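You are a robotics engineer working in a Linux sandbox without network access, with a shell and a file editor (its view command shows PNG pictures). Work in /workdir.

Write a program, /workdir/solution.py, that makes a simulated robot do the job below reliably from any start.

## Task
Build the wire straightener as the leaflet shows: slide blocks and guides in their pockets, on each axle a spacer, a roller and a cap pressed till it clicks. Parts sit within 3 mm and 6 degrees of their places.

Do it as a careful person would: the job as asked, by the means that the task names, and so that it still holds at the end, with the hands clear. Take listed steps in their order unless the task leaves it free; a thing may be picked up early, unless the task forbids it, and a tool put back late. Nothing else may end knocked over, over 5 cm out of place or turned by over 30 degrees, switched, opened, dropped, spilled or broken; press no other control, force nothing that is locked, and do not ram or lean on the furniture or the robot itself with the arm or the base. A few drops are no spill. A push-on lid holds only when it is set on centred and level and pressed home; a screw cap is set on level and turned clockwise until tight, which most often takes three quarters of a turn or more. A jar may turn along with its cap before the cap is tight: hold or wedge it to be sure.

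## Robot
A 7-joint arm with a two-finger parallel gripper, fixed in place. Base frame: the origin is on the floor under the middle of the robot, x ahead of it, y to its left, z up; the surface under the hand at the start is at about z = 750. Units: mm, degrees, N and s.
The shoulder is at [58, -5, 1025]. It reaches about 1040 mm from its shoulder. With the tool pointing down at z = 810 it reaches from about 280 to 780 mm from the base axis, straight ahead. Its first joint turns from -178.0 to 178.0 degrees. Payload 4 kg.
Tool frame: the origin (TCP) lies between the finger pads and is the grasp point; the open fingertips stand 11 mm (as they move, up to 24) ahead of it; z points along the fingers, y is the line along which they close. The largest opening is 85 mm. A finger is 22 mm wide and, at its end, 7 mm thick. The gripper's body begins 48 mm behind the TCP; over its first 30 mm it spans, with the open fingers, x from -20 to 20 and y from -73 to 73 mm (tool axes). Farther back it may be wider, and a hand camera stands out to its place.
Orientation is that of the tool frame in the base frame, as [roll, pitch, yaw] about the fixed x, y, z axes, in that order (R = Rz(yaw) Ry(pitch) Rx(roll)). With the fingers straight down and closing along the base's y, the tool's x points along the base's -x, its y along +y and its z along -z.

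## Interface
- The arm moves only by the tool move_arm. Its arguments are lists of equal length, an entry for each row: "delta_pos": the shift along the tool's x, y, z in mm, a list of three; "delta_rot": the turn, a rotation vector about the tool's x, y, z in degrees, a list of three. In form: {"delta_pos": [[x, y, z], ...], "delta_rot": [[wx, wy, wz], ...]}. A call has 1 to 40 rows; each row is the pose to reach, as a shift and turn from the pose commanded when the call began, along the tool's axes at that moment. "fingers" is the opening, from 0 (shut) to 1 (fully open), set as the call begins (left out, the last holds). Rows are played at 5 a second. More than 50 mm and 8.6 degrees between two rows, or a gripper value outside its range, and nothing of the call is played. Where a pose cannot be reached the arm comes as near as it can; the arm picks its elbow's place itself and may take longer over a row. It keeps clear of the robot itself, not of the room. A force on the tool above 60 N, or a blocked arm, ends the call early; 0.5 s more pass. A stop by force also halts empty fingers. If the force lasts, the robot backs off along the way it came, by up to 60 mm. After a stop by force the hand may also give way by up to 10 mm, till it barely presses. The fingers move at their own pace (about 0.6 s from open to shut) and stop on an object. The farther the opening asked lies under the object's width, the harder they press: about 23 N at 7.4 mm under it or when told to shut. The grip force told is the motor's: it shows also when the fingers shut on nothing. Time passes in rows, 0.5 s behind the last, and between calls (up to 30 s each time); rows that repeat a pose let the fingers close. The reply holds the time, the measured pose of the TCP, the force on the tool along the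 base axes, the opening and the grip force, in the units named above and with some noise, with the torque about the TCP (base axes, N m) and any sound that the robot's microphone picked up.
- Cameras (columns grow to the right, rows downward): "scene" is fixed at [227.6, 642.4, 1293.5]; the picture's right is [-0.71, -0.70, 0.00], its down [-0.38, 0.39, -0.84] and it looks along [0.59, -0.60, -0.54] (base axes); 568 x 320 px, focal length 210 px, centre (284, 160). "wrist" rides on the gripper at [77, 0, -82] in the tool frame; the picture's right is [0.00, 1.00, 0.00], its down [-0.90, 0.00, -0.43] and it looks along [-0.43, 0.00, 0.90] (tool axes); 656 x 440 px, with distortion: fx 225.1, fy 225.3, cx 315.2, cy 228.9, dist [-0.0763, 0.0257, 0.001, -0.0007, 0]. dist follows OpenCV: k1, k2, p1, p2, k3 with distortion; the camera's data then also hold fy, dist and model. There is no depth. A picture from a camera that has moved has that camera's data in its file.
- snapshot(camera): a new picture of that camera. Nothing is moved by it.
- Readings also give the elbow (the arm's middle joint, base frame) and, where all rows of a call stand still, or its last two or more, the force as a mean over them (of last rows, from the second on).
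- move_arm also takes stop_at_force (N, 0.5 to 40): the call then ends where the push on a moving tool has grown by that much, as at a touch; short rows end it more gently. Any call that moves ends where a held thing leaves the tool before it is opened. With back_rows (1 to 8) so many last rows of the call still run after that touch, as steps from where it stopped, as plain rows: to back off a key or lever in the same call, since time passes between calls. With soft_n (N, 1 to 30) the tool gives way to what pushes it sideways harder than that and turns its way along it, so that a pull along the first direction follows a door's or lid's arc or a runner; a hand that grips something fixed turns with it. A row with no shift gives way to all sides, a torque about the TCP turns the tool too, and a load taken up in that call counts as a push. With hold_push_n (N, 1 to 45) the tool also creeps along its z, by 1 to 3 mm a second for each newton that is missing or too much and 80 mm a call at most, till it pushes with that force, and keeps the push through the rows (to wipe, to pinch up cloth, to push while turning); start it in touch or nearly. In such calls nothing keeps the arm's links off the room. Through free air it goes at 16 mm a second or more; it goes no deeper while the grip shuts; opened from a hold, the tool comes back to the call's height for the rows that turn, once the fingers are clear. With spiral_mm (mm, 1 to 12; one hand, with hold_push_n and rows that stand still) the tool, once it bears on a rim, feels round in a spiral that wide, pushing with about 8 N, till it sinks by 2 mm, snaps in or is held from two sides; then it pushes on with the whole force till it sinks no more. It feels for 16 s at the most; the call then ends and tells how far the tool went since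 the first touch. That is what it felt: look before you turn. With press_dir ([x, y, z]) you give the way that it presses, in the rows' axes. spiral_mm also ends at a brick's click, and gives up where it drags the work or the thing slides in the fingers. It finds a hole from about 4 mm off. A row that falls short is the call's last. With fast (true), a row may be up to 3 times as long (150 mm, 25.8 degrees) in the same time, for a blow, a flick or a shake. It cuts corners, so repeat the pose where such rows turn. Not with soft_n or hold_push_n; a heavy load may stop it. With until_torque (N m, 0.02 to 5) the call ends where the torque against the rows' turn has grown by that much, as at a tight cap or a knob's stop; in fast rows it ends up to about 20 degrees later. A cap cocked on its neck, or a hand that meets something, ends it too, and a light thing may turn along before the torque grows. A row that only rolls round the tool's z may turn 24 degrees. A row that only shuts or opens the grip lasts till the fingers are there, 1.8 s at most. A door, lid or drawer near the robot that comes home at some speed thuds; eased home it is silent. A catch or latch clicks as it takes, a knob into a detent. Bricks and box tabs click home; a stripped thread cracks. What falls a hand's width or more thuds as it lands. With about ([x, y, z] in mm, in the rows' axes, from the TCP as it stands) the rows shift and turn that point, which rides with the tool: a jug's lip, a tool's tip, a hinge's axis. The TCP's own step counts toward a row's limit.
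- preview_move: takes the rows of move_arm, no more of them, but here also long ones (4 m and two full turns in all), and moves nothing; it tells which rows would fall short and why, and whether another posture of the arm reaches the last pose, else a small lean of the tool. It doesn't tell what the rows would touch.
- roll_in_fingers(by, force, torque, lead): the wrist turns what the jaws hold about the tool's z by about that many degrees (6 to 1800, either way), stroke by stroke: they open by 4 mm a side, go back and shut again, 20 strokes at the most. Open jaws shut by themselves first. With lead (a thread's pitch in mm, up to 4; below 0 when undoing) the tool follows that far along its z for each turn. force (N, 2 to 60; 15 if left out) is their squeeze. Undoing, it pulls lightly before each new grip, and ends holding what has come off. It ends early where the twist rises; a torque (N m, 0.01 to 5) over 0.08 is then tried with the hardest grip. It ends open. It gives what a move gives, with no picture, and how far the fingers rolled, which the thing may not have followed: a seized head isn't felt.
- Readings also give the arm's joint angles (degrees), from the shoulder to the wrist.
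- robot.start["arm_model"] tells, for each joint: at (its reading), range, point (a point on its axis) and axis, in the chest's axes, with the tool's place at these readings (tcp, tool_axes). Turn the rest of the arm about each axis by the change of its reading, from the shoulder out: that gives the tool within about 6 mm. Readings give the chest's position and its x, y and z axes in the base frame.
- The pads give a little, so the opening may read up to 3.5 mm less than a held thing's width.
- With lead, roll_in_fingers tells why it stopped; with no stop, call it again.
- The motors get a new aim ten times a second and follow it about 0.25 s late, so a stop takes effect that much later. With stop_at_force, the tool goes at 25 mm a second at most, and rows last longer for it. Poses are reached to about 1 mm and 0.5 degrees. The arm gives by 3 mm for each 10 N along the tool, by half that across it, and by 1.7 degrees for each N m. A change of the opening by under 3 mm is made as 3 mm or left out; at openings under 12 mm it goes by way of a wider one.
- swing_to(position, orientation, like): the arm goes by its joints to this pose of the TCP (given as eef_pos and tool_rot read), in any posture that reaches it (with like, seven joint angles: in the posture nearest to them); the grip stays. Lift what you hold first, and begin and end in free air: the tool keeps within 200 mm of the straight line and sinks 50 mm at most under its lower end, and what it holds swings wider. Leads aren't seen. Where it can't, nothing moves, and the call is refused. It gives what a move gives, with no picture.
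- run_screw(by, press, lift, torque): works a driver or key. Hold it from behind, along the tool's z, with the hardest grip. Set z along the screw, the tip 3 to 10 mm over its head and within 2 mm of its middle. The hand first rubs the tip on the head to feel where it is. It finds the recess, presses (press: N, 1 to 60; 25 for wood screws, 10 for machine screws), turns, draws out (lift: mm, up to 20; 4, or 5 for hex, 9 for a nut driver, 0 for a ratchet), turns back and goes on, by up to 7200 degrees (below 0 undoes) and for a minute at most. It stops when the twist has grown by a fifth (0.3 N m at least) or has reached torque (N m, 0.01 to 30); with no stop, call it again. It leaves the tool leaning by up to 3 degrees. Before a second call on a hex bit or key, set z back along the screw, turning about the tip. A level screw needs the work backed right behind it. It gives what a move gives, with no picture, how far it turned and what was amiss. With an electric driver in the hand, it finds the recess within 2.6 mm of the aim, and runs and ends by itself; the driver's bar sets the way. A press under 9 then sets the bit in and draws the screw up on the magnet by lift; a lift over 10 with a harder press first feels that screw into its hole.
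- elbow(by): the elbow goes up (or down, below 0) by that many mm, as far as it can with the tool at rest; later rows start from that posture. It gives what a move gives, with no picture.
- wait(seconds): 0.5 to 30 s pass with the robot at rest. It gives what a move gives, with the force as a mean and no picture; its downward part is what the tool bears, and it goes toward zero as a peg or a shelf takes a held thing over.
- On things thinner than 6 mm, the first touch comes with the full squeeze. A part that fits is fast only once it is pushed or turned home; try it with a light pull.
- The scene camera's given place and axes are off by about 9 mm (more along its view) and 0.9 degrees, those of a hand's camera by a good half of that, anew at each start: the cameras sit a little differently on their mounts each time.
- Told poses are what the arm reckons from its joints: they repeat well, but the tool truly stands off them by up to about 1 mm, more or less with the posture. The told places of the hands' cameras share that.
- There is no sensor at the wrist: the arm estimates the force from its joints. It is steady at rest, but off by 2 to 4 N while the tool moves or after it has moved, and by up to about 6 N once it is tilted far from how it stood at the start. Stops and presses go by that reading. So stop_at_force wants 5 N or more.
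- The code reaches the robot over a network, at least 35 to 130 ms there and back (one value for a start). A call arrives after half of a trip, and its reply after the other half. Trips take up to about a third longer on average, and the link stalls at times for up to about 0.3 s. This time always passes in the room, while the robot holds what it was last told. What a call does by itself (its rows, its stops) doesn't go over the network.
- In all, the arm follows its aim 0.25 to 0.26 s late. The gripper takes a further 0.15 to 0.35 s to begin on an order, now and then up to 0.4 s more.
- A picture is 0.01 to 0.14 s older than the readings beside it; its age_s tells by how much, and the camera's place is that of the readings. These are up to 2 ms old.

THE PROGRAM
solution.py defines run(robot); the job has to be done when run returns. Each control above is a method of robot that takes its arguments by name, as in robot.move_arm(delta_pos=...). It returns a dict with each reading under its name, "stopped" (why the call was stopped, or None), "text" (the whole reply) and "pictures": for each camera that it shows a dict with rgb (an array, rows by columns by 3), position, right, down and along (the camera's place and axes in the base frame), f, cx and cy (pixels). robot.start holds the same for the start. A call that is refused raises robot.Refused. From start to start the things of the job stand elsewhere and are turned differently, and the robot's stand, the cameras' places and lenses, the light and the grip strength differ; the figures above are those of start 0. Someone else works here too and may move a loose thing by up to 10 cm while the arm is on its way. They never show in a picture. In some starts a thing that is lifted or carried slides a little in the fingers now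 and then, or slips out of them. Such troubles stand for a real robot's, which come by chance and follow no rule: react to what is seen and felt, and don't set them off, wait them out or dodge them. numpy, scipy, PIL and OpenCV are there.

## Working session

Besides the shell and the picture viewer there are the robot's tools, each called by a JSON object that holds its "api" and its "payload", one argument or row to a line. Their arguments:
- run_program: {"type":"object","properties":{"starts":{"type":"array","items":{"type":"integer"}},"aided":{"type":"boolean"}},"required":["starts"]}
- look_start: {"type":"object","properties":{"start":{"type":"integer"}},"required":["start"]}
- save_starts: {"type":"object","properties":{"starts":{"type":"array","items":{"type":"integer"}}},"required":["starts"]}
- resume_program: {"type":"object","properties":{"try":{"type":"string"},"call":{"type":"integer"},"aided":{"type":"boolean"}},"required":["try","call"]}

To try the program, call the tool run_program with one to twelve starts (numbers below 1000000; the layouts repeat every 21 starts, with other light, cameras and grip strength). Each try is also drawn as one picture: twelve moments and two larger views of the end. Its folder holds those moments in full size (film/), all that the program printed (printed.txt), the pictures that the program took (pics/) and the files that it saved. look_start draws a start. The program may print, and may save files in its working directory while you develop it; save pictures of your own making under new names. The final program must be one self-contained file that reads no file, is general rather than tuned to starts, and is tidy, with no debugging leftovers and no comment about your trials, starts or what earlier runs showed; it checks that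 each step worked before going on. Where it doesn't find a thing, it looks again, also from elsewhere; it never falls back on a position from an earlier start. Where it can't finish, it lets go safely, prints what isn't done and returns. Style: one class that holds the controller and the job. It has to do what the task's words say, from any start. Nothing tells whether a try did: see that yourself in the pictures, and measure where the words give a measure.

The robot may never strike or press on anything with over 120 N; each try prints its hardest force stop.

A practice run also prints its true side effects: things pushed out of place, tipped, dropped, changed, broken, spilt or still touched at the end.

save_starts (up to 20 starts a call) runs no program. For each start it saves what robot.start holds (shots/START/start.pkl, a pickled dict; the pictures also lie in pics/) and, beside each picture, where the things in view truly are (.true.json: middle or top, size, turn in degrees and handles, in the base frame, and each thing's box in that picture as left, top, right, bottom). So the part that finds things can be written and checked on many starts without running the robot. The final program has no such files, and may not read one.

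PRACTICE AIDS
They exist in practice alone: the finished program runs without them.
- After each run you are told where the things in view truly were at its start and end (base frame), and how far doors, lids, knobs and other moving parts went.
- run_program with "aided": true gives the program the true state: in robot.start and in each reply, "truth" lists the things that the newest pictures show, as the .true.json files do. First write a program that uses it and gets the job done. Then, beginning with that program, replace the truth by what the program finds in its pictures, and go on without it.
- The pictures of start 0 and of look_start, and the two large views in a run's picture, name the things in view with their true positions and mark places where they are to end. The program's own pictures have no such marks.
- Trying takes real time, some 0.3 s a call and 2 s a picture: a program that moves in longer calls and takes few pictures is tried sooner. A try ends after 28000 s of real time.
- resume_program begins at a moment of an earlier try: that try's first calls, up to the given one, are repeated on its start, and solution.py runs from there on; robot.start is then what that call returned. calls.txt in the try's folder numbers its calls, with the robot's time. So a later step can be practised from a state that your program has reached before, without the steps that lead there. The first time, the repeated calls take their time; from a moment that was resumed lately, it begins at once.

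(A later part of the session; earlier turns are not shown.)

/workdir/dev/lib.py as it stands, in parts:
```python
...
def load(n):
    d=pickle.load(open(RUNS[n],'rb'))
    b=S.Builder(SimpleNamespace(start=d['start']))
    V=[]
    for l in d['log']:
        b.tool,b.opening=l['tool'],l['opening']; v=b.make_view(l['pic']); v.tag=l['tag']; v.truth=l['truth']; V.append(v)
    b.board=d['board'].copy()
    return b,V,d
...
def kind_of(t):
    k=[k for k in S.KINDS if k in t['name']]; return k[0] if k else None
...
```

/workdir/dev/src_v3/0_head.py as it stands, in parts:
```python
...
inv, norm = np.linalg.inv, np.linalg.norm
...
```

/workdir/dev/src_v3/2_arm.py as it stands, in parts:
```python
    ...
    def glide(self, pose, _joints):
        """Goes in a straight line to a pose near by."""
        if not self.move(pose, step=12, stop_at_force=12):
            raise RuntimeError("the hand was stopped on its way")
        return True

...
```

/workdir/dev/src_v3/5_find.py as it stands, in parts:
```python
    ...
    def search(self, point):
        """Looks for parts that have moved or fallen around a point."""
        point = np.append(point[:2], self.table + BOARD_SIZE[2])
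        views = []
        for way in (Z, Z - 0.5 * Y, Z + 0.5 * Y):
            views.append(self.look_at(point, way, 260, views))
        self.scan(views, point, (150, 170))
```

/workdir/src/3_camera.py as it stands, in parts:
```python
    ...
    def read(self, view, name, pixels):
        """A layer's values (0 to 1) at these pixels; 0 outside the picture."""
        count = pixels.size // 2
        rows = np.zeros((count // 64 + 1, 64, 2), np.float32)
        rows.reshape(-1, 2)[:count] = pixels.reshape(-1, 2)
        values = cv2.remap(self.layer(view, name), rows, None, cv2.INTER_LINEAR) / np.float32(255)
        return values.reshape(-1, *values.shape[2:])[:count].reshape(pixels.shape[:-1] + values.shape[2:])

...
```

{"api": "run_program", "payload": {
  "starts": [168,169,170,171,173,174,176,177,178,179,180,181],
  "aided": true
}}

```text
start 168: the program ran to its end; ended at 833 s after 472 calls; force stops 0; side effects: none; picture: runs/023_start168/film.png
truly, at the start (base frame, mm): blue slide block middle [741.0, 508.0, 786.0], turned 60.0 degrees; blue slide block middle [635.0, 300.0, 786.0], turned 128.0 degrees; yellow wire guide middle [503.0, 368.0, 784.0], turned -139.0 degrees; yellow wire guide middle [514.0, 210.0, 784.0], turned -145.0 degrees; brass spacer middle [594.0, 95.0, 767.0], turned -166.0 degrees; grooved steel roller middle [483.0, 421.0, 768.0], turned -8.0 degrees; brass spacer middle [366.0, -24.0, 755.0], turned -26.0 degrees; grooved steel roller middle [533.0, 292.0, 768.0], turned 81.0 degrees; brass spacer middle [723.0, -146.0, 755.0], turned 30.0 degrees; grooved steel roller middle [599.0, 582.0, 756.0], turned -97.0 degrees; brass spacer middle [469.0, 35.0, 767.0], turned 105.0 degrees;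 grooved steel roller middle [571.0, 342.0, 768.0], turned -103.0 degrees; brass spacer middle [630.0, 92.0, 767.0], turned 10.0 degrees; grooved steel roller middle [509.0, 548.0, 768.0], turned -178.0 degrees; red axle cap middle [508.0, 106.0, 768.0], turned 92.0 degrees; red axle cap middle [606.0, -84.0, 768.0], turned -53.0 degrees
truly, at the end (base frame, mm): blue slide block middle [722.0, 198.0, 800.0], turned -90.0 degrees; blue slide block middle [722.0, 264.0, 800.0], turned 90.0 degrees; yellow wire guide middle [736.0, 119.0, 798.0], turned -90.0 degrees; yellow wire guide middle [736.0, 342.0, 798.0], turned -90.0 degrees; grooved steel roller middle [750.0, 296.0, 810.0], turned -58.0 degrees; grooved steel roller middle [750.0, 231.0, 810.0], turned 76.0 degrees; grooved steel roller middle [722.0, 198.0, 810.0], turned -85.0 degrees; grooved steel roller middle [750.0, 164.0, 810.0], turned -123.0 degrees; grooved steel roller middle [722.0, 264.0, 810.0], turned -166.0 degrees; red axle cap middle [750.0, 296.0, 823.0], turned 44.0 degrees; red axle cap middle [722.0, 264.0, 823.0], turned -40.0 degrees; red axle cap middle [722.0, 198.0, 823.0], turned -175.0 degrees; red axle cap middle [750.0, 164.0, 823.0], turned -32.0 degrees; red axle cap middle [750.0, 230.0, 823.0], turned -86.0 degrees; straightener bed middle [736.0, 230.0, 793.0], turned -90.0 degrees; straightener kit board middle [635.0, 230.0, 759.0], turned -90.0 degrees
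the straightener is built
sim 833s calls 472 pics 95 real 902s

start 169: the program ran to its end; ended at 914 s after 512 calls; force stops 0; side effects: none; picture: runs/023_start169/film.png
truly, at the start (base frame, mm): blue slide block middle [518.0, 168.0, 786.0], turned 146.0 degrees; blue slide block middle [581.0, 574.0, 774.0], turned -91.0 degrees; yellow wire guide middle [522.0, 246.0, 784.0], turned 82.0 degrees; yellow wire guide middle [581.0, 418.0, 784.0], turned -42.0 degrees; brass spacer middle [700.0, -77.0, 767.0], turned -175.0 degrees; grooved steel roller middle [819.0, 597.0, 756.0], turned 180.0 degrees; brass spacer middle [646.0, -141.0, 755.0], turned 91.0 degrees; grooved steel roller middle [628.0, 335.0, 768.0], turned -112.0 degrees; brass spacer middle [529.0, -10.0, 767.0], turned -61.0 degrees; grooved steel roller middle [481.0, 455.0, 768.0], turned 148.0 degrees; brass spacer middle [626.0, -110.0, 759.0], turned 180.0 degrees; grooved steel roller middle [703.0, 494.0, 768.0], turned 58.0 degrees; brass spacer middle [488.0, -4.0, 767.0], turned 175.0 degrees; red axle cap middle [710.0, -168.0, 756.0], turned 109.0 degrees; red axle cap middle [563.0, 25.0, 768.0], turned 72.0 degrees; red axle cap middle [666.0, 0.0, 768.0], turned 98.0 degrees
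truly, at the end (base frame, mm): blue slide block middle [721.0, 264.0, 800.0], turned 90.0 degrees; blue slide block middle [721.0, 198.0, 800.0], turned -90.0 degrees; yellow wire guide middle [736.0, 342.0, 798.0], turned 90.0 degrees; yellow wire guide middle [736.0, 118.0, 798.0], turned -90.0 degrees; grooved steel roller middle [721.0, 198.0, 810.0], turned -22.0 degrees; grooved steel roller middle [750.0, 296.0, 810.0], turned -132.0 degrees; grooved steel roller middle [750.0, 230.0, 810.0], turned 98.0 degrees; grooved steel roller middle [750.0, 164.0, 810.0], turned 31.0 degrees; grooved steel roller middle [721.0, 264.0, 810.0], turned -149.0 degrees; red axle cap middle [750.0, 164.0, 823.0], turned 150.0 degrees; red axle cap middle [750.0, 296.0, 823.0], turned 128.0 degrees; red axle cap middle [750.0, 230.0, 823.0], turned 131.0 degrees; red axle cap middle [721.0, 198.0, 823.0], turned 90.0 degrees; red axle cap middle [721.0, 264.0, 823.0], turned -85.0 degrees; straightener bed middle [735.0, 230.0, 793.0], turned -90.0 degrees; straightener kit board middle [635.0, 230.0, 759.0], turned -90.0 degrees
setback: the grip on the spacer is wrong
the straightener is built
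sim 914s calls 512 pics 103 real 881s

start 170: the program ran to its end; ended at 953 s after 520 calls; force stops 0; side effects: none; picture: runs/023_start170/film.png
truly, at the start (base frame, mm): blue slide block middle [553.0, 351.0, 786.0], turned 95.0 degrees; blue slide block middle [547.0, 114.0, 786.0], turned 171.0 degrees; yellow wire guide middle [592.0, -162.0, 761.0], turned 88.0 degrees; yellow wire guide middle [651.0, 272.0, 784.0], turned 125.0 degrees; brass spacer middle [710.0, 13.0, 767.0], turned 176.0 degrees; grooved steel roller middle [550.0, 420.0, 768.0], turned 124.0 degrees; brass spacer middle [461.0, 13.0, 767.0], turned 96.0 degrees; grooved steel roller middle [762.0, 372.0, 768.0], turned -113.0 degrees; brass spacer middle [463.0, 188.0, 767.0], turned 93.0 degrees; grooved steel roller middle [548.0, 491.0, 768.0], turned 104.0 degrees; brass spacer middle [809.0, -204.0, 755.0], turned 79.0 degrees; grooved steel roller middle [472.0, 233.0, 768.0], turned -110.0 degrees; brass spacer middle [501.0, -96.0, 767.0], turned 15.0 degrees; grooved steel roller middle [492.0, 377.0, 768.0], turned 86.0 degrees; red axle cap middle [623.0, -237.0, 756.0], turned -74.0 degrees; red axle cap middle [784.0, -84.0, 768.0], turned -118.0 degrees
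truly, at the end (base frame, mm): blue slide block middle [721.0, 213.0, 800.0], turned 90.0 degrees; blue slide block middle [721.0, 147.0, 800.0], turned 90.0 degrees; yellow wire guide middle [736.0, 68.0, 798.0], turned 90.0 degrees; yellow wire guide middle [736.0, 292.0, 798.0], turned 90.0 degrees; grooved steel roller middle [750.0, 115.0, 810.0], turned 90.0 degrees; grooved steel roller middle [722.0, 147.0, 810.0], turned -62.0 degrees; grooved steel roller middle [721.0, 213.0, 810.0], turned 131.0 degrees; grooved steel roller middle [750.0, 246.0, 810.0], turned -167.0 degrees; grooved steel roller middle [750.0, 180.0, 810.0], turned 45.0 degrees; red axle cap middle [721.0, 213.0, 823.0], turned -14.0 degrees; red axle cap middle [721.0, 147.0, 823.0], turned -56.0 degrees; red axle cap middle [750.0, 180.0, 823.0], turned 3.0 degrees; red axle cap middle [750.0, 114.0, 823.0], turned -2.0 degrees; red axle cap middle [750.0, 246.0, 823.0], turned -176.0 degrees; straightener bed middle [735.0, 180.0, 793.0], turned -90.0 degrees; straightener kit board middle [635.0, 180.0, 759.0], turned -90.0 degrees
the straightener is built
sim 953s calls 520 pics 103 real 920s

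start 171: the program ran to its end; ended at 918 s after 514 calls; force stops 0; side effects: none; picture: runs/023_start171/film.png
truly, at the start (base frame, mm): blue slide block middle [788.0, 430.0, 774.0], turned -97.0 degrees; blue slide block middle [470.0, 301.0, 786.0], turned -28.0 degrees; yellow wire guide middle [666.0, 240.0, 784.0], turned 77.0 degrees; yellow wire guide middle [628.0, -197.0, 784.0], turned -154.0 degrees; grooved steel roller middle [570.0, 219.0, 768.0], turned -89.0 degrees; brass spacer middle [580.0, -125.0, 767.0], turned -69.0 degrees; grooved steel roller middle [517.0, 222.0, 768.0], turned 41.0 degrees; brass spacer middle [476.0, -2.0, 767.0], turned 170.0 degrees; grooved steel roller middle [708.0, 334.0, 768.0], turned -52.0 degrees; brass spacer middle [674.0, -82.0, 767.0], turned 16.0 degrees; grooved steel roller middle [533.0, 60.0, 768.0], turned 88.0 degrees; brass spacer middle [606.0, -306.0, 755.0], turned -5.0 degrees; grooved steel roller middle [608.0, 152.0, 768.0], turned -165.0 degrees; red axle cap middle [493.0, -194.0, 768.0], turned -23.0 degrees; red axle cap middle [825.0, -70.0, 756.0], turned -142.0 degrees; red axle cap middle [550.0, -249.0, 768.0], turned -59.0 degrees
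truly, at the end (base frame, mm): blue slide block middle [721.0, 47.0, 800.0], turned -90.0 degrees; blue slide block middle [721.0, 113.0, 800.0], turned -90.0 degrees; yellow wire guide middle [735.0, -32.0, 798.0], turned 90.0 degrees; yellow wire guide middle [736.0, 192.0, 798.0], turned -90.0 degrees; grooved steel roller middle [750.0, 14.0, 810.0], turned -168.0 degrees; grooved steel roller middle [750.0, 80.0, 810.0], turned 42.0 degrees; grooved steel roller middle [721.0, 48.0, 810.0], turned 13.0 degrees; grooved steel roller middle [750.0, 146.0, 810.0], turned 124.0 degrees; grooved steel roller middle [722.0, 113.0, 810.0], turned -112.0 degrees; red axle cap middle [750.0, 146.0, 823.0], turned -5.0 degrees; red axle cap middle [721.0, 47.0, 823.0], turned 52.0 degrees; red axle cap middle [721.0, 113.0, 823.0], turned 10.0 degrees; red axle cap middle [750.0, 80.0, 823.0], turned 145.0 degrees; red axle cap middle [750.0, 14.0, 823.0], turned 136.0 degrees; straightener bed middle [735.0, 80.0, 793.0], turned -90.0 degrees; straightener kit board middle [635.0, 80.0, 759.0], turned -90.0 degrees
setback: the grip on the cap is wrong
the straightener is built
sim 918s calls 513 pics 104 real 926s

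start 173: the program ran to its end; ended at 930 s after 525 calls; force stops 0; side effects: none; picture: runs/023_start173/film.png
truly, at the start (base frame, mm): blue slide block middle [775.0, 448.0, 763.0], turned -97.0 degrees; blue slide block middle [702.0, 396.0, 786.0], turned -76.0 degrees; yellow wire guide middle [602.0, 140.0, 784.0], turned 127.0 degrees; yellow wire guide middle [529.0, -212.0, 784.0], turned 140.0 degrees; brass spacer middle [589.0, 13.0, 767.0], turned 65.0 degrees; grooved steel roller middle [477.0, 270.0, 768.0], turned -170.0 degrees; brass spacer middle [515.0, -49.0, 767.0], turned 163.0 degrees; grooved steel roller middle [790.0, 319.0, 768.0], turned -90.0 degrees; brass spacer middle [612.0, -73.0, 767.0], turned 17.0 degrees; grooved steel roller middle [549.0, 229.0, 768.0], turned 8.0 degrees; brass spacer middle [470.0, -92.0, 767.0], turned -105.0 degrees; grooved steel roller middle [605.0, 210.0, 768.0], turned -65.0 degrees; brass spacer middle [733.0, -87.0, 767.0], turned 78.0 degrees; grooved steel roller middle [464.0, 217.0, 768.0], turned 125.0 degrees; red axle cap middle [571.0, -81.0, 768.0], turned 9.0 degrees; red axle cap middle [515.0, 55.0, 768.0], turned 121.0 degrees
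truly, at the end (base frame, mm): blue slide block middle [722.0, 48.0, 800.0], turned -90.0 degrees; blue slide block middle [722.0, 113.0, 800.0], turned -90.0 degrees; yellow wire guide middle [736.0, -32.0, 798.0], turned 90.0 degrees; yellow wire guide middle [736.0, 192.0, 798.0], turned 90.0 degrees; grooved steel roller middle [751.0, 14.0, 810.0], turned 88.0 degrees; grooved steel roller middle [722.0, 48.0, 810.0], turned -60.0 degrees; grooved steel roller middle [751.0, 80.0, 810.0], turned 11.0 degrees; grooved steel roller middle [722.0, 114.0, 810.0], turned 1.0 degrees; grooved steel roller middle [750.0, 146.0, 810.0], turned 70.0 degrees; red axle cap middle [722.0, 48.0, 823.0], turned -9.0 degrees; red axle cap middle [750.0, 146.0, 823.0], turned 157.0 degrees; red axle cap middle [722.0, 113.0, 823.0], turned 126.0 degrees; red axle cap middle [750.0, 14.0, 823.0], turned -87.0 degrees; red axle cap middle [750.0, 80.0, 823.0], turned 80.0 degrees; straightener bed middle [736.0, 80.0, 793.0], turned -90.0 degrees; straightener kit board middle [635.0, 80.0, 759.0], turned -90.0 degrees
setback: there is no way there
setback: the roller slipped in the fingers, or out of them
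the straightener is built
sim 930s calls 524 pics 108 real 950s

start 174: the program ran to its end; ended at 937 s after 515 calls; force stops 0; side effects: none; picture: runs/023_start174/film.png
truly, at the start (base frame, mm): blue slide block middle [618.0, 232.0, 786.0], turned 59.0 degrees; blue slide block middle [549.0, 363.0, 786.0], turned -170.0 degrees; yellow wire guide middle [771.0, -23.0, 784.0], turned -62.0 degrees; yellow wire guide middle [611.0, 277.0, 784.0], turned 144.0 degrees; brass spacer middle [580.0, 170.0, 767.0], turned 124.0 degrees; grooved steel roller middle [665.0, 374.0, 768.0], turned -12.0 degrees; brass spacer middle [748.0, 32.0, 767.0], turned 134.0 degrees; grooved steel roller middle [711.0, 576.0, 762.0], turned -144.0 degrees; brass spacer middle [576.0, -13.0, 767.0], turned 62.0 degrees; grooved steel roller middle [537.0, 436.0, 768.0], turned -40.0 degrees; brass spacer middle [737.0, -154.0, 755.0], turned 59.0 degrees; brass spacer middle [544.0, 110.0, 767.0], turned 178.0 degrees; grooved steel roller middle [723.0, 419.0, 768.0], turned -147.0 degrees; red axle cap middle [501.0, 273.0, 758.0], turned 93.0 degrees; red axle cap middle [610.0, 61.0, 768.0], turned 24.0 degrees; red axle cap middle [669.0, 26.0, 768.0], turned -57.0 degrees
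truly, at the end (base frame, mm): blue slide block middle [771.0, 197.0, 800.0], turned -90.0 degrees; blue slide block middle [771.0, 264.0, 800.0], turned 90.0 degrees; yellow wire guide middle [785.0, 118.0, 798.0], turned -90.0 degrees; yellow wire guide middle [786.0, 343.0, 798.0], turned 90.0 degrees; grooved steel roller middle [772.0, 263.0, 810.0], turned 34.0 degrees; grooved steel roller middle [772.0, 197.0, 810.0], turned -46.0 degrees; grooved steel roller middle [800.0, 297.0, 810.0], turned -77.0 degrees; grooved steel roller middle [800.0, 230.0, 810.0], turned -50.0 degrees; grooved steel roller middle [800.0, 165.0, 810.0], turned -163.0 degrees; red axle cap middle [771.0, 197.0, 823.0], turned 131.0 degrees; red axle cap middle [800.0, 230.0, 823.0], turned 48.0 degrees; red axle cap middle [800.0, 164.0, 823.0], turned -36.0 degrees; red axle cap middle [771.0, 264.0, 823.0], turned 12.0 degrees; red axle cap middle [800.0, 296.0, 823.0], turned -36.0 degrees; straightener bed middle [785.0, 230.0, 793.0], turned -90.0 degrees; straightener kit board middle [685.0, 230.0, 759.0], turned -90.0 degrees
setback: the cap isn't where it was
the straightener is built
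sim 937s calls 515 pics 108 real 922s

start 176: the program ran to its end; ended at 951 s after 555 calls; force stops 0; side effects: none; picture: runs/023_start176/film.png
truly, at the start (base frame, mm): blue slide block middle [677.0, 298.0, 786.0], turned 141.0 degrees; blue slide block middle [522.0, 223.0, 786.0], turned 66.0 degrees; yellow wire guide middle [461.0, -64.0, 784.0], turned 5.0 degrees; yellow wire guide middle [735.0, -208.0, 784.0], turned 169.0 degrees; brass spacer middle [534.0, -136.0, 767.0], turned -24.0 degrees; grooved steel roller middle [791.0, 455.0, 756.0], turned 166.0 degrees; brass spacer middle [533.0, -227.0, 767.0], turned -132.0 degrees; grooved steel roller middle [522.0, 171.0, 768.0], turned -63.0 degrees; brass spacer middle [467.0, 84.0, 767.0], turned -161.0 degrees; grooved steel roller middle [627.0, 431.0, 756.0], turned 21.0 degrees; brass spacer middle [539.0, -58.0, 767.0], turned -143.0 degrees; grooved steel roller middle [553.0, 418.0, 764.0], turned 103.0 degrees; brass spacer middle [743.0, -118.0, 767.0], turned 90.0 degrees; grooved steel roller middle [488.0, 370.0, 768.0], turned 93.0 degrees; red axle cap middle [534.0, 75.0, 768.0], turned -119.0 degrees; red axle cap middle [532.0, -14.0, 768.0], turned -15.0 degrees
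truly, at the end (base frame, mm): blue slide block middle [721.0, 47.0, 800.0], turned 90.0 degrees; blue slide block middle [721.0, 113.0, 800.0], turned 90.0 degrees; yellow wire guide middle [736.0, 192.0, 798.0], turned 90.0 degrees; yellow wire guide middle [736.0, -32.0, 798.0], turned -90.0 degrees; grooved steel roller middle [722.0, 113.0, 810.0], turned 80.0 degrees; grooved steel roller middle [751.0, 146.0, 810.0], turned -44.0 degrees; grooved steel roller middle [750.0, 14.0, 810.0], turned -45.0 degrees; grooved steel roller middle [722.0, 47.0, 810.0], turned -129.0 degrees; grooved steel roller middle [750.0, 80.0, 810.0], turned 61.0 degrees; red axle cap middle [750.0, 80.0, 823.0], turned -152.0 degrees; red axle cap middle [750.0, 146.0, 823.0], turned 28.0 degrees; red axle cap middle [750.0, 14.0, 823.0], turned 133.0 degrees; red axle cap middle [721.0, 113.0, 823.0], turned 154.0 degrees; red axle cap middle [721.0, 47.0, 823.0], turned 151.0 degrees; straightener bed middle [736.0, 80.0, 793.0], turned -90.0 degrees; straightener kit board middle [635.0, 80.0, 759.0], turned -90.0 degrees
setback: a swing was cut short: the held thing left the tool; the commanded pose is now the measured one
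setback: a swing was cut short: the held thing left the tool; the commanded pose is now the measured one
the straightener is built
sim 951s calls 555 pics 110 real 971s

start 177: the program ran to its end; ended at 833 s after 481 calls; force stops 0; side effects: none; picture: runs/023_start177/film.png
truly, at the start (base frame, mm): blue slide block middle [549.0, 352.0, 786.0], turned -161.0 degrees; blue slide block middle [513.0, 488.0, 786.0], turned -155.0 degrees; yellow wire guide middle [500.0, 247.0, 784.0], turned -137.0 degrees; yellow wire guide middle [581.0, 270.0, 784.0], turned 73.0 degrees; brass spacer middle [601.0, -225.0, 755.0], turned -22.0 degrees; grooved steel roller middle [612.0, 390.0, 768.0], turned 168.0 degrees; brass spacer middle [617.0, 77.0, 767.0], turned 148.0 degrees; grooved steel roller middle [747.0, 351.0, 768.0], turned 147.0 degrees; grooved steel roller middle [559.0, 414.0, 768.0], turned 89.0 degrees; grooved steel roller middle [681.0, 522.0, 762.0], turned 139.0 degrees; brass spacer middle [693.0, 12.0, 767.0], turned 0.0 degrees; grooved steel roller middle [568.0, 169.0, 768.0], turned 35.0 degrees; red axle cap middle [731.0, 21.0, 768.0], turned -10.0 degrees; red axle cap middle [513.0, 119.0, 768.0], turned -78.0 degrees; red axle cap middle [477.0, -28.0, 768.0], turned 142.0 degrees; red axle cap middle [542.0, 32.0, 768.0], turned 121.0 degrees
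truly, at the end (base frame, mm): blue slide block middle [721.0, 213.0, 800.0], turned 90.0 degrees; blue slide block middle [721.0, 147.0, 800.0], turned 90.0 degrees; yellow wire guide middle [736.0, 292.0, 798.0], turned -90.0 degrees; yellow wire guide middle [735.0, 68.0, 798.0], turned 90.0 degrees; grooved steel roller middle [750.0, 114.0, 810.0], turned 137.0 degrees; grooved steel roller middle [722.0, 213.0, 810.0], turned -159.0 degrees; grooved steel roller middle [750.0, 180.0, 810.0], turned 52.0 degrees; grooved steel roller middle [721.0, 147.0, 810.0], turned 62.0 degrees; grooved steel roller middle [750.0, 246.0, 810.0], turned 14.0 degrees; red axle cap middle [721.0, 147.0, 823.0], turned 54.0 degrees; red axle cap middle [750.0, 180.0, 823.0], turned -111.0 degrees; red axle cap middle [750.0, 246.0, 823.0], turned 106.0 degrees; red axle cap middle [750.0, 114.0, 823.0], turned 105.0 degrees; red axle cap middle [721.0, 213.0, 823.0], turned 20.0 degrees; straightener bed middle [735.0, 180.0, 793.0], turned -90.0 degrees; straightener kit board middle [635.0, 180.0, 759.0], turned -90.0 degrees
the straightener is built
sim 833s calls 481 pics 98 real 867s

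start 178: the program ran to its end; ended at 1043 s after 567 calls; force stops 0; side effects: none; picture: runs/023_start178/film.png
truly, at the start (base frame, mm): blue slide block middle [481.0, 173.0, 786.0], turned -81.0 degrees; blue slide block middle [516.0, 541.0, 763.0], turned -97.0 degrees; yellow wire guide middle [515.0, 13.0, 784.0], turned 151.0 degrees; yellow wire guide middle [798.0, -131.0, 784.0], turned -114.0 degrees; brass spacer middle [542.0, 162.0, 767.0], turned -137.0 degrees; grooved steel roller middle [658.0, 296.0, 768.0], turned 83.0 degrees; brass spacer middle [727.0, -174.0, 755.0], turned -85.0 degrees; grooved steel roller middle [487.0, 414.0, 768.0], turned 9.0 degrees; brass spacer middle [554.0, -189.0, 755.0], turned 116.0 degrees; grooved steel roller middle [664.0, 520.0, 763.0], turned 63.0 degrees; brass spacer middle [638.0, -147.0, 767.0], turned -125.0 degrees; grooved steel roller middle [534.0, 327.0, 768.0], turned -20.0 degrees; brass spacer middle [692.0, -113.0, 767.0], turned -93.0 degrees; grooved steel roller middle [469.0, 311.0, 768.0], turned -31.0 degrees; red axle cap middle [545.0, -70.0, 768.0], turned 116.0 degrees; red axle cap middle [775.0, -76.0, 768.0], turned -22.0 degrees
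truly, at the end (base frame, mm): blue slide block middle [721.0, 213.0, 800.0], turned -90.0 degrees; blue slide block middle [721.0, 147.0, 800.0], turned 90.0 degrees; yellow wire guide middle [735.0, 292.0, 798.0], turned 90.0 degrees; yellow wire guide middle [736.0, 68.0, 798.0], turned -90.0 degrees; grooved steel roller middle [721.0, 214.0, 810.0], turned 138.0 degrees; grooved steel roller middle [750.0, 114.0, 810.0], turned -37.0 degrees; grooved steel roller middle [721.0, 148.0, 810.0], turned -153.0 degrees; grooved steel roller middle [750.0, 180.0, 810.0], turned -20.0 degrees; grooved steel roller middle [750.0, 246.0, 810.0], turned -70.0 degrees; red axle cap middle [750.0, 246.0, 823.0], turned -175.0 degrees; red axle cap middle [721.0, 213.0, 823.0], turned 54.0 degrees; red axle cap middle [750.0, 114.0, 823.0], turned -165.0 degrees; red axle cap middle [750.0, 180.0, 823.0], turned 2.0 degrees; red axle cap middle [721.0, 147.0, 823.0], turned -66.0 degrees; straightener bed middle [735.0, 180.0, 793.0], turned -90.0 degrees; straightener kit board middle [635.0, 180.0, 759.0], turned -90.0 degrees
setback: a swing was cut short: the held thing left the tool; the commanded pose is now the measured one
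the straightener is built
sim 1043s calls 567 pics 116 real 980s

start 179: the program ran to its end; ended at 997 s after 520 calls; force stops 0; side effects: none; picture: runs/023_start179/film.png
truly, at the start (base frame, mm): blue slide block middle [554.0, 170.0, 786.0], turned 111.0 degrees; blue slide block middle [590.0, 419.0, 786.0], turned 77.0 degrees; yellow wire guide middle [579.0, 248.0, 784.0], turned -4.0 degrees; yellow wire guide middle [640.0, -184.0, 758.0], turned 16.0 degrees; brass spacer middle [617.0, -259.0, 755.0], turned 154.0 degrees; grooved steel roller middle [611.0, 469.0, 768.0], turned -73.0 degrees; brass spacer middle [520.0, -135.0, 767.0], turned 130.0 degrees; grooved steel roller middle [571.0, 310.0, 768.0], turned -92.0 degrees; grooved steel roller middle [501.0, 427.0, 768.0], turned -65.0 degrees; brass spacer middle [753.0, -204.0, 755.0], turned -5.0 degrees; grooved steel roller middle [668.0, 362.0, 768.0], turned 104.0 degrees; brass spacer middle [739.0, -136.0, 767.0], turned -143.0 degrees; grooved steel roller middle [532.0, 509.0, 768.0], turned 23.0 degrees; red axle cap middle [658.0, -214.0, 756.0], turned 125.0 degrees; red axle cap middle [823.0, -61.0, 756.0], turned -12.0 degrees; red axle cap middle [464.0, 67.0, 768.0], turned -2.0 degrees
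truly, at the end (base frame, mm): blue slide block middle [721.0, 214.0, 800.0], turned 90.0 degrees; blue slide block middle [721.0, 148.0, 800.0], turned 90.0 degrees; yellow wire guide middle [736.0, 292.0, 798.0], turned -91.0 degrees; yellow wire guide middle [736.0, 69.0, 798.0], turned -90.0 degrees; grooved steel roller middle [721.0, 148.0, 810.0], turned -44.0 degrees; grooved steel roller middle [750.0, 181.0, 810.0], turned -119.0 degrees; grooved steel roller middle [721.0, 214.0, 810.0], turned 5.0 degrees; grooved steel roller middle [750.0, 114.0, 810.0], turned 88.0 degrees; grooved steel roller middle [750.0, 246.0, 810.0], turned -19.0 degrees; red axle cap middle [721.0, 214.0, 823.0], turned -169.0 degrees; red axle cap middle [750.0, 180.0, 823.0], turned 96.0 degrees; red axle cap middle [721.0, 148.0, 823.0], turned 112.0 degrees; red axle cap middle [750.0, 246.0, 823.0], turned -56.0 degrees; red axle cap middle [750.0, 114.0, 823.0], turned -136.0 degrees; straightener bed middle [735.0, 180.0, 793.0], turned -90.0 degrees; straightener kit board middle [635.0, 180.0, 759.0], turned -90.0 degrees
the straightener is built
sim 996s calls 520 pics 104 real 961s

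start 180: the program ran to its end; ended at 932 s after 522 calls; force stops 0; side effects: none; picture: runs/023_start180/film.png
truly, at the start (base frame, mm): blue slide block middle [722.0, 478.0, 780.0], turned -129.0 degrees; blue slide block middle [503.0, 419.0, 786.0], turned -3.0 degrees; yellow wire guide middle [776.0, -161.0, 784.0], turned 140.0 degrees; yellow wire guide middle [728.0, -191.0, 784.0], turned -40.0 degrees; brass spacer middle [638.0, -161.0, 767.0], turned -18.0 degrees; grooved steel roller middle [645.0, 301.0, 768.0], turned 40.0 degrees; brass spacer middle [803.0, 108.0, 767.0], turned -82.0 degrees; grooved steel roller middle [635.0, 424.0, 768.0], turned 38.0 degrees; brass spacer middle [581.0, -24.0, 767.0], turned 17.0 degrees; grooved steel roller middle [517.0, 470.0, 763.0], turned -171.0 degrees; brass spacer middle [740.0, -27.0, 767.0], turned 37.0 degrees; grooved steel roller middle [549.0, 216.0, 768.0], turned 176.0 degrees; brass spacer middle [627.0, -79.0, 767.0], turned 40.0 degrees; grooved steel roller middle [461.0, 315.0, 768.0], turned -129.0 degrees; red axle cap middle [644.0, -239.0, 756.0], turned -80.0 degrees; red axle cap middle [701.0, -25.0, 768.0], turned 92.0 degrees
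truly, at the end (base frame, mm): blue slide block middle [720.0, 97.0, 800.0], turned -90.0 degrees; blue slide block middle [721.0, 163.0, 800.0], turned -90.0 degrees; yellow wire guide middle [735.0, 18.0, 798.0], turned 90.0 degrees; yellow wire guide middle [735.0, 242.0, 798.0], turned -90.0 degrees; grooved steel roller middle [720.0, 162.0, 810.0], turned 104.0 degrees; grooved steel roller middle [749.0, 64.0, 810.0], turned -6.0 degrees; grooved steel roller middle [720.0, 96.0, 810.0], turned -23.0 degrees; brass spacer middle [749.0, 64.0, 799.0], turned 69.0 degrees; grooved steel roller middle [749.0, 130.0, 810.0], turned 167.0 degrees; grooved steel roller middle [749.0, 196.0, 810.0], turned -123.0 degrees; red axle cap middle [720.0, 97.0, 823.0], turned 66.0 degrees; red axle cap middle [721.0, 163.0, 823.0], turned -13.0 degrees; red axle cap middle [749.0, 64.0, 823.0], turned 62.0 degrees; red axle cap middle [749.0, 196.0, 823.0], turned -169.0 degrees; red axle cap middle [749.0, 130.0, 823.0], turned 153.0 degrees; straightener bed middle [735.0, 130.0, 793.0], turned -90.0 degrees
setback: the grip on the spacer is wrong
setback: there is no way there
the straightener is built
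sim 932s calls 522 pics 112 real 903s

start 181: the program ran to its end; ended at 809 s after 453 calls; force stops 0; side effects: none; picture: runs/023_start181/film.png
truly, at the start (base frame, mm): blue slide block middle [619.0, 344.0, 786.0], turned -93.0 degrees; blue slide block middle [465.0, 305.0, 786.0], turned 93.0 degrees; yellow wire guide middle [631.0, 54.0, 784.0], turned -91.0 degrees; yellow wire guide middle [702.0, -22.0, 784.0], turned 23.0 degrees; brass spacer middle [608.0, 136.0, 767.0], turned -103.0 degrees; grooved steel roller middle [485.0, 429.0, 768.0], turned 68.0 degrees; brass spacer middle [719.0, 120.0, 767.0], turned -116.0 degrees; grooved steel roller middle [605.0, 406.0, 768.0], turned -102.0 degrees; brass spacer middle [780.0, -40.0, 767.0], turned -155.0 degrees; grooved steel roller middle [664.0, 619.0, 763.0], turned -37.0 degrees; brass spacer middle [663.0, 88.0, 767.0], turned 28.0 degrees; grooved steel roller middle [487.0, 541.0, 768.0], turned -123.0 degrees; brass spacer middle [515.0, 175.0, 767.0], turned 22.0 degrees; grooved steel roller middle [712.0, 476.0, 768.0], turned 17.0 degrees; red axle cap middle [498.0, 69.0, 768.0], turned -61.0 degrees; red axle cap middle [552.0, 179.0, 768.0], turned -132.0 degrees
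truly, at the end (base frame, mm): blue slide block middle [721.0, 247.0, 800.0], turned -90.0 degrees; blue slide block middle [721.0, 314.0, 800.0], turned 90.0 degrees; yellow wire guide middle [736.0, 392.0, 798.0], turned -90.0 degrees; yellow wire guide middle [736.0, 168.0, 798.0], turned 90.0 degrees; grooved steel roller middle [750.0, 346.0, 810.0], turned 43.0 degrees; grooved steel roller middle [750.0, 280.0, 810.0], turned -142.0 degrees; grooved steel roller middle [721.0, 247.0, 810.0], turned 98.0 degrees; grooved steel roller middle [750.0, 215.0, 810.0], turned -180.0 degrees; grooved steel roller middle [722.0, 313.0, 810.0], turned 62.0 degrees; red axle cap middle [750.0, 346.0, 823.0], turned -93.0 degrees; red axle cap middle [721.0, 314.0, 823.0], turned -101.0 degrees; red axle cap middle [750.0, 214.0, 823.0], turned 5.0 degrees; red axle cap middle [750.0, 280.0, 823.0], turned 78.0 degrees; red axle cap middle [721.0, 247.0, 823.0], turned 22.0 degrees; straightener bed middle [735.0, 280.0, 793.0], turned -90.0 degrees; straightener kit board middle [635.0, 280.0, 759.0], turned -90.0 degrees
the straightener is built
sim 809s calls 453 pics 95 real 835s
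```

```bash
cd /workdir/dev; export OMP_NUM_THREADS=1 OPENBLAS_NUM_THREADS=1; cat > t_end.py <<'E'
from lib import *
import os,re
for d in sorted(glob.glob(f'/workdir/runs/{sys.argv[1]}_*')):
    fs=sorted(glob.glob(d+'/view*.pkl'))
    tr=pickle.load(open(fs[-1],'rb'))[2]
    log=open(d+'/log.txt').read()
    F=[(np.linalg.norm([float(x) for x in m.group(2).split()]),m.group(1)) for m in re.finditer(r'(#\d+) \w+ .* F\[([^\]]*)\]',log)]
    snaps=len([l for l in log.split('\n') if 'move_arm' in l and re.search('snap|click',l)])
    print(os.path.basename(d),'maxtilt',max(round(t.get('tilt',-1)) for t in tr if kind_of(t)),'snaps',snaps,'press',log.count('> press'),'F',[(round(f),c) for f,c in sorted(F)[-2:]],'thuds',log.count('thud'),'misses',log.count('feel_home False'))
E
python t_end.py 023; for s in 173 180; do grep -B9 "! step: there is no way there" ../runs/023_start$s/log.txt | cut -c1-250 | sed 's/  */ /g'; echo; done; for s in 169 180 171; do grep -B11 "! pick: the grip on" ../runs/023_start$s/log.txt | cut -c1-210| sed 's/  */ /g; s/stop_at_force/sf/' | grep -v "> p"; echo; done
```

```text
023_start168 maxtilt 0 snaps 5 press 0 F [(21, '#331'), (23, '#352')] thuds 0 misses 3
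023_start169 maxtilt 0 snaps 5 press 0 F [(9, '#407'), (21, '#363')] thuds 0 misses 1
023_start170 maxtilt 0 snaps 5 press 0 F [(12, '#116'), (23, '#336')] thuds 0 misses 1
023_start171 maxtilt 0 snaps 5 press 0 F [(11, '#454'), (12, '#414')] thuds 0 misses 0
023_start173 maxtilt 0 snaps 5 press 0 F [(14, '#147'), (32, '#148')] thuds 0 misses 3
023_start174 maxtilt 0 snaps 5 press 0 F [(12, '#395'), (23, '#349')] thuds 0 misses 3
023_start176 maxtilt 0 snaps 5 press 0 F [(23, '#501'), (31, '#518')] thuds 0 misses 4
023_start177 maxtilt 0 snaps 5 press 0 F [(12, '#403'), (14, '#342')] thuds 0 misses 0
023_start178 maxtilt 0 snaps 5 press 0 F [(13, '#537'), (14, '#507')] thuds 0 misses 1
023_start179 maxtilt 0 snaps 5 press 0 F [(11, '#376'), (11, '#411')] thuds 0 misses 1
023_start180 maxtilt 0 snaps 5 press 0 F [(11, '#384'), (13, '#438')] thuds 0 misses 0
023_start181 maxtilt 0 snaps 5 press 0 F [(13, '#321'), (25, '#322')] thuds 0 misses 0
 #99 move_arm [0. 0. 0.] {'fingers': 0.5411764705882353} -> [639.4 267.2 842.5] F[ 0.3 -1.3 -0.8] w46.1 
 217.3 r312 #101 p29 fit block n1 d[-0.1 -0.4 -0.1] r[ 0. 0. -0.9] m0.33
 #102 move_arm [-17.9 -1.2 17.3] {'stop_at_force': 10} -> [644.7 301.5 811.9] F[ 0.9 -1.3 -0.4] w46.1 
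 #103 move_arm [-13.9 -0.4 14.8] {'stop_at_force': 8} -> [644.2 302. 791. ] F[ 0.8 -2.8 0.1] w46.1 
 #104 move_arm [ 0.3 -0.2 -0.5] {'stop_at_force': 8} -> [644.4 302.1 792.4] F[ 1.2 -2.7 0.2] w46.1 
 #105 move_arm [0. 0. 0.] {'fingers': 0.0} -> [644.2 301.8 792.3] F[ 1.1 -3.6 -1. ] w31.9 
 #106 move_arm [ 32. -0.2 -32.3] {} -> [643.8 301.7 837.3] F[ 1.3 -3. -1.7] w31.9 
 225.7 r317 #106 p29 > set_down 
 226.7 r318 #107 p29 ! set_down: there is no way there
 226.7 r318 #107 p29 ! step: there is no way there

 331.9 r401 #185 p45 > note_seated 
 331.9 r401 #185 p45 fit bed n1 d[0.2 0.2 0. ] r[ 0. -0. -0.1] m0.11
 331.9 r401 #185 p45 fit spacer n1 d[-0.9 1. 0. ] r[0. 0. 0.] m0.24
 331.9 r401 #185 p45 > step [{kind=spacer at=[-14. 33.] filled=False tries=0 misses=0 presses=0}]
 331.9 r401 #185 p45 > plan_fitting 
 331.9 r402 #185 p45 < plan_fitting {start=<[801.8 108.3 767. ] z[ 0 0 100] yaw-94> goal=<[718.7 162.9 798.6] z[ 0 0 100] yaw-80> tool=<[ 2.2 0. 23.7] z[-34 0 -94] yaw90> width=18.00 extras=[14, 14]}
 331.9 r402 #185 p45 > pick 
 #186 move_arm [0. 0. 0.] {'fingers': 0.3764705882352941} -> [750.9 63.2 865.8] F[0.2 1.1 0.2] w31.5 
 334.0 r403 #186 p45 ! pick: there is no way there
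 334.0 r403 #186 p45 ! step: there is no way there

 176.4 r267 #94 p27 fit block n3 d[ 0.2 -0. 0.3] r[ 0. -0. 0.8] m0.26
 176.4 r267 #94 p27 > step [{kind=spacer at=[14. 66.] filled=False tries=0 misses=0 presses=0}]
 176.4 r268 #94 p27 < plan_fitting {start=<[487.1 -4.8 766.6] z[ 0 0 100] yaw-53> goal=<[748.1 295.1 798.3] z[ 0 0 100] yaw-70> tool=<[ 4. 0. 22.9] z[-17 0 -98] yaw90> width=18.00 extras=[14, 14]}
 #95 move_arm [0. 0. 0.] {'fingers': 0.3764705882352941} -> [690.9 307.3 882.8] F[ 1.6 -1.4 -0.2] w32.0 
 184.3 r271 #97 p28 fit spacer n1 d[-0.1 -0.4 0. ] r[ 0. 0. -0.] m0.12
 #98 move_arm [-4.4 1.3 24.8] {'sf': 10} -> [484.7 -8.4 809.1] F[ 0.6 -1.5 -2. ] w32.0 
 #99 move_arm [-3.7 -0.4 19.3] {'sf': 8} -> [484. -8.3 789.5] F[-1. -0.4 -1.1] w32.0 
 #100 move_arm [0. 0. 0.] {'fingers': 0.0} -> [484.1 -8.2 789.7] F[-0.6 -0.3 -1. ] w0.0 
 #101 move_arm [0. 0. 0.] {'fingers': 0.3764705882352941} -> [484.1 -8.2 789.7] F[-0.5 -0.5 -0.9] w32.0 
 191.7 r275 #101 p28 ! pick: the grip on the spacer is wrong

 278.8 r359 #154 p38 fit spacer n1 d[-1.4 0.3 0. ] r[0. 0. 0.] m0.31
 278.8 r359 #154 p38 > step [{kind=spacer at=[ 14. -66.] filled=False tries=0 misses=0 presses=0}]
 278.8 r360 #154 p38 < plan_fitting {start=<[ 636.9 -161. 766.9] z[ 0 0 100] yaw-108> goal=<[746.7 63.9 798.3] z[ 0 0 100] yaw-90> tool=<[ 0.9 0. 22.2] z[-17 0 -98] yaw90> width=18.00 extras=[14, 
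 #155 move_arm [0. 0. 0.] {'fingers': 0.3764705882352941} -> [746.8 129.7 866.9] F[ 1. -0.1 0.4] w31.5 
 284.3 r363 #158 p39 fit spacer n1 d[-0.3 0. 0. ] r[-0. 0. 0.] m0.20
 #159 move_arm [-4.4 0.3 24.7] {'sf': 10} -> [ 635.8 -160.6 809.2] F[-0.6 0.4 0.3] w31.5 
 #160 move_arm [-3.4 0.3 19.8] {'sf': 8} -> [ 636.2 -161.2 788.7] F[0.9 1.2 0.2] w31.5 
 #161 move_arm [0. 0. 0.] {'fingers': 0.0} -> [ 636.1 -161.2 788.6] F[0.9 1.2 0.2] w0.0 
 #162 move_arm [0. 0. 0.] {'fingers': 0.3764705882352941} -> [ 636.1 -161.2 788.6] F[0.9 1.2 0.2] w32.0 
 291.9 r368 #162 p39 ! pick: the grip on the spacer is wrong

 584.8 r652 #325 p70 fit roller n3 d[0.4 0.3 0.4] r[-0. -0. 0.2] m0.16
 584.8 r652 #325 p70 > step [{kind=cap at=[14. 66.] filled=False tries=0 misses=0 presses=0}]
 584.8 r653 #325 p70 < plan_fitting {start=<[ 494.5 -194. 767.7] z[ 0 0 100] yaw-81> goal=<[749.8 146.5 821.1] z[ 0 0 100] yaw-80> tool=<[ 1.8 0. 21. ] z[ -9 0 -100] yaw90> width=16.00 extras=[14
 #326 move_arm [0. 0. 0.] {'fingers': 0.35294117647058826} -> [735.7 118.6 903.2] F[-0.5 1. 0.1] w30.4 
 591.8 r657 #328 p71 fit cap n1 d[-0.3 0.3 -0. ] r[-0. 0. 0.] m0.05
 #329 move_arm [-2.2 -1.3 25.4] {'sf': 10} -> [ 492.3 -192.8 808.2] F[0.5 1.3 1.7] w30.4 
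 #330 move_arm [-1.7 0.2 19.5] {'sf': 8} -> [ 492.4 -193.2 788.6] F[-0.5 0.8 1. ] w30.4 
 #331 move_arm [0. 0. 0.] {'fingers': 0.0} -> [ 492.4 -193.2 788.7] F[-0.3 0.8 1. ] w0.0 
 #332 move_arm [0. 0. 0.] {'fingers': 0.35294117647058826} -> [ 492.4 -193.2 788.7] F[-0.2 0.7 1.1] w30.1 
 599.3 r661 #332 p71 ! pick: the grip on the cap is wrong
```

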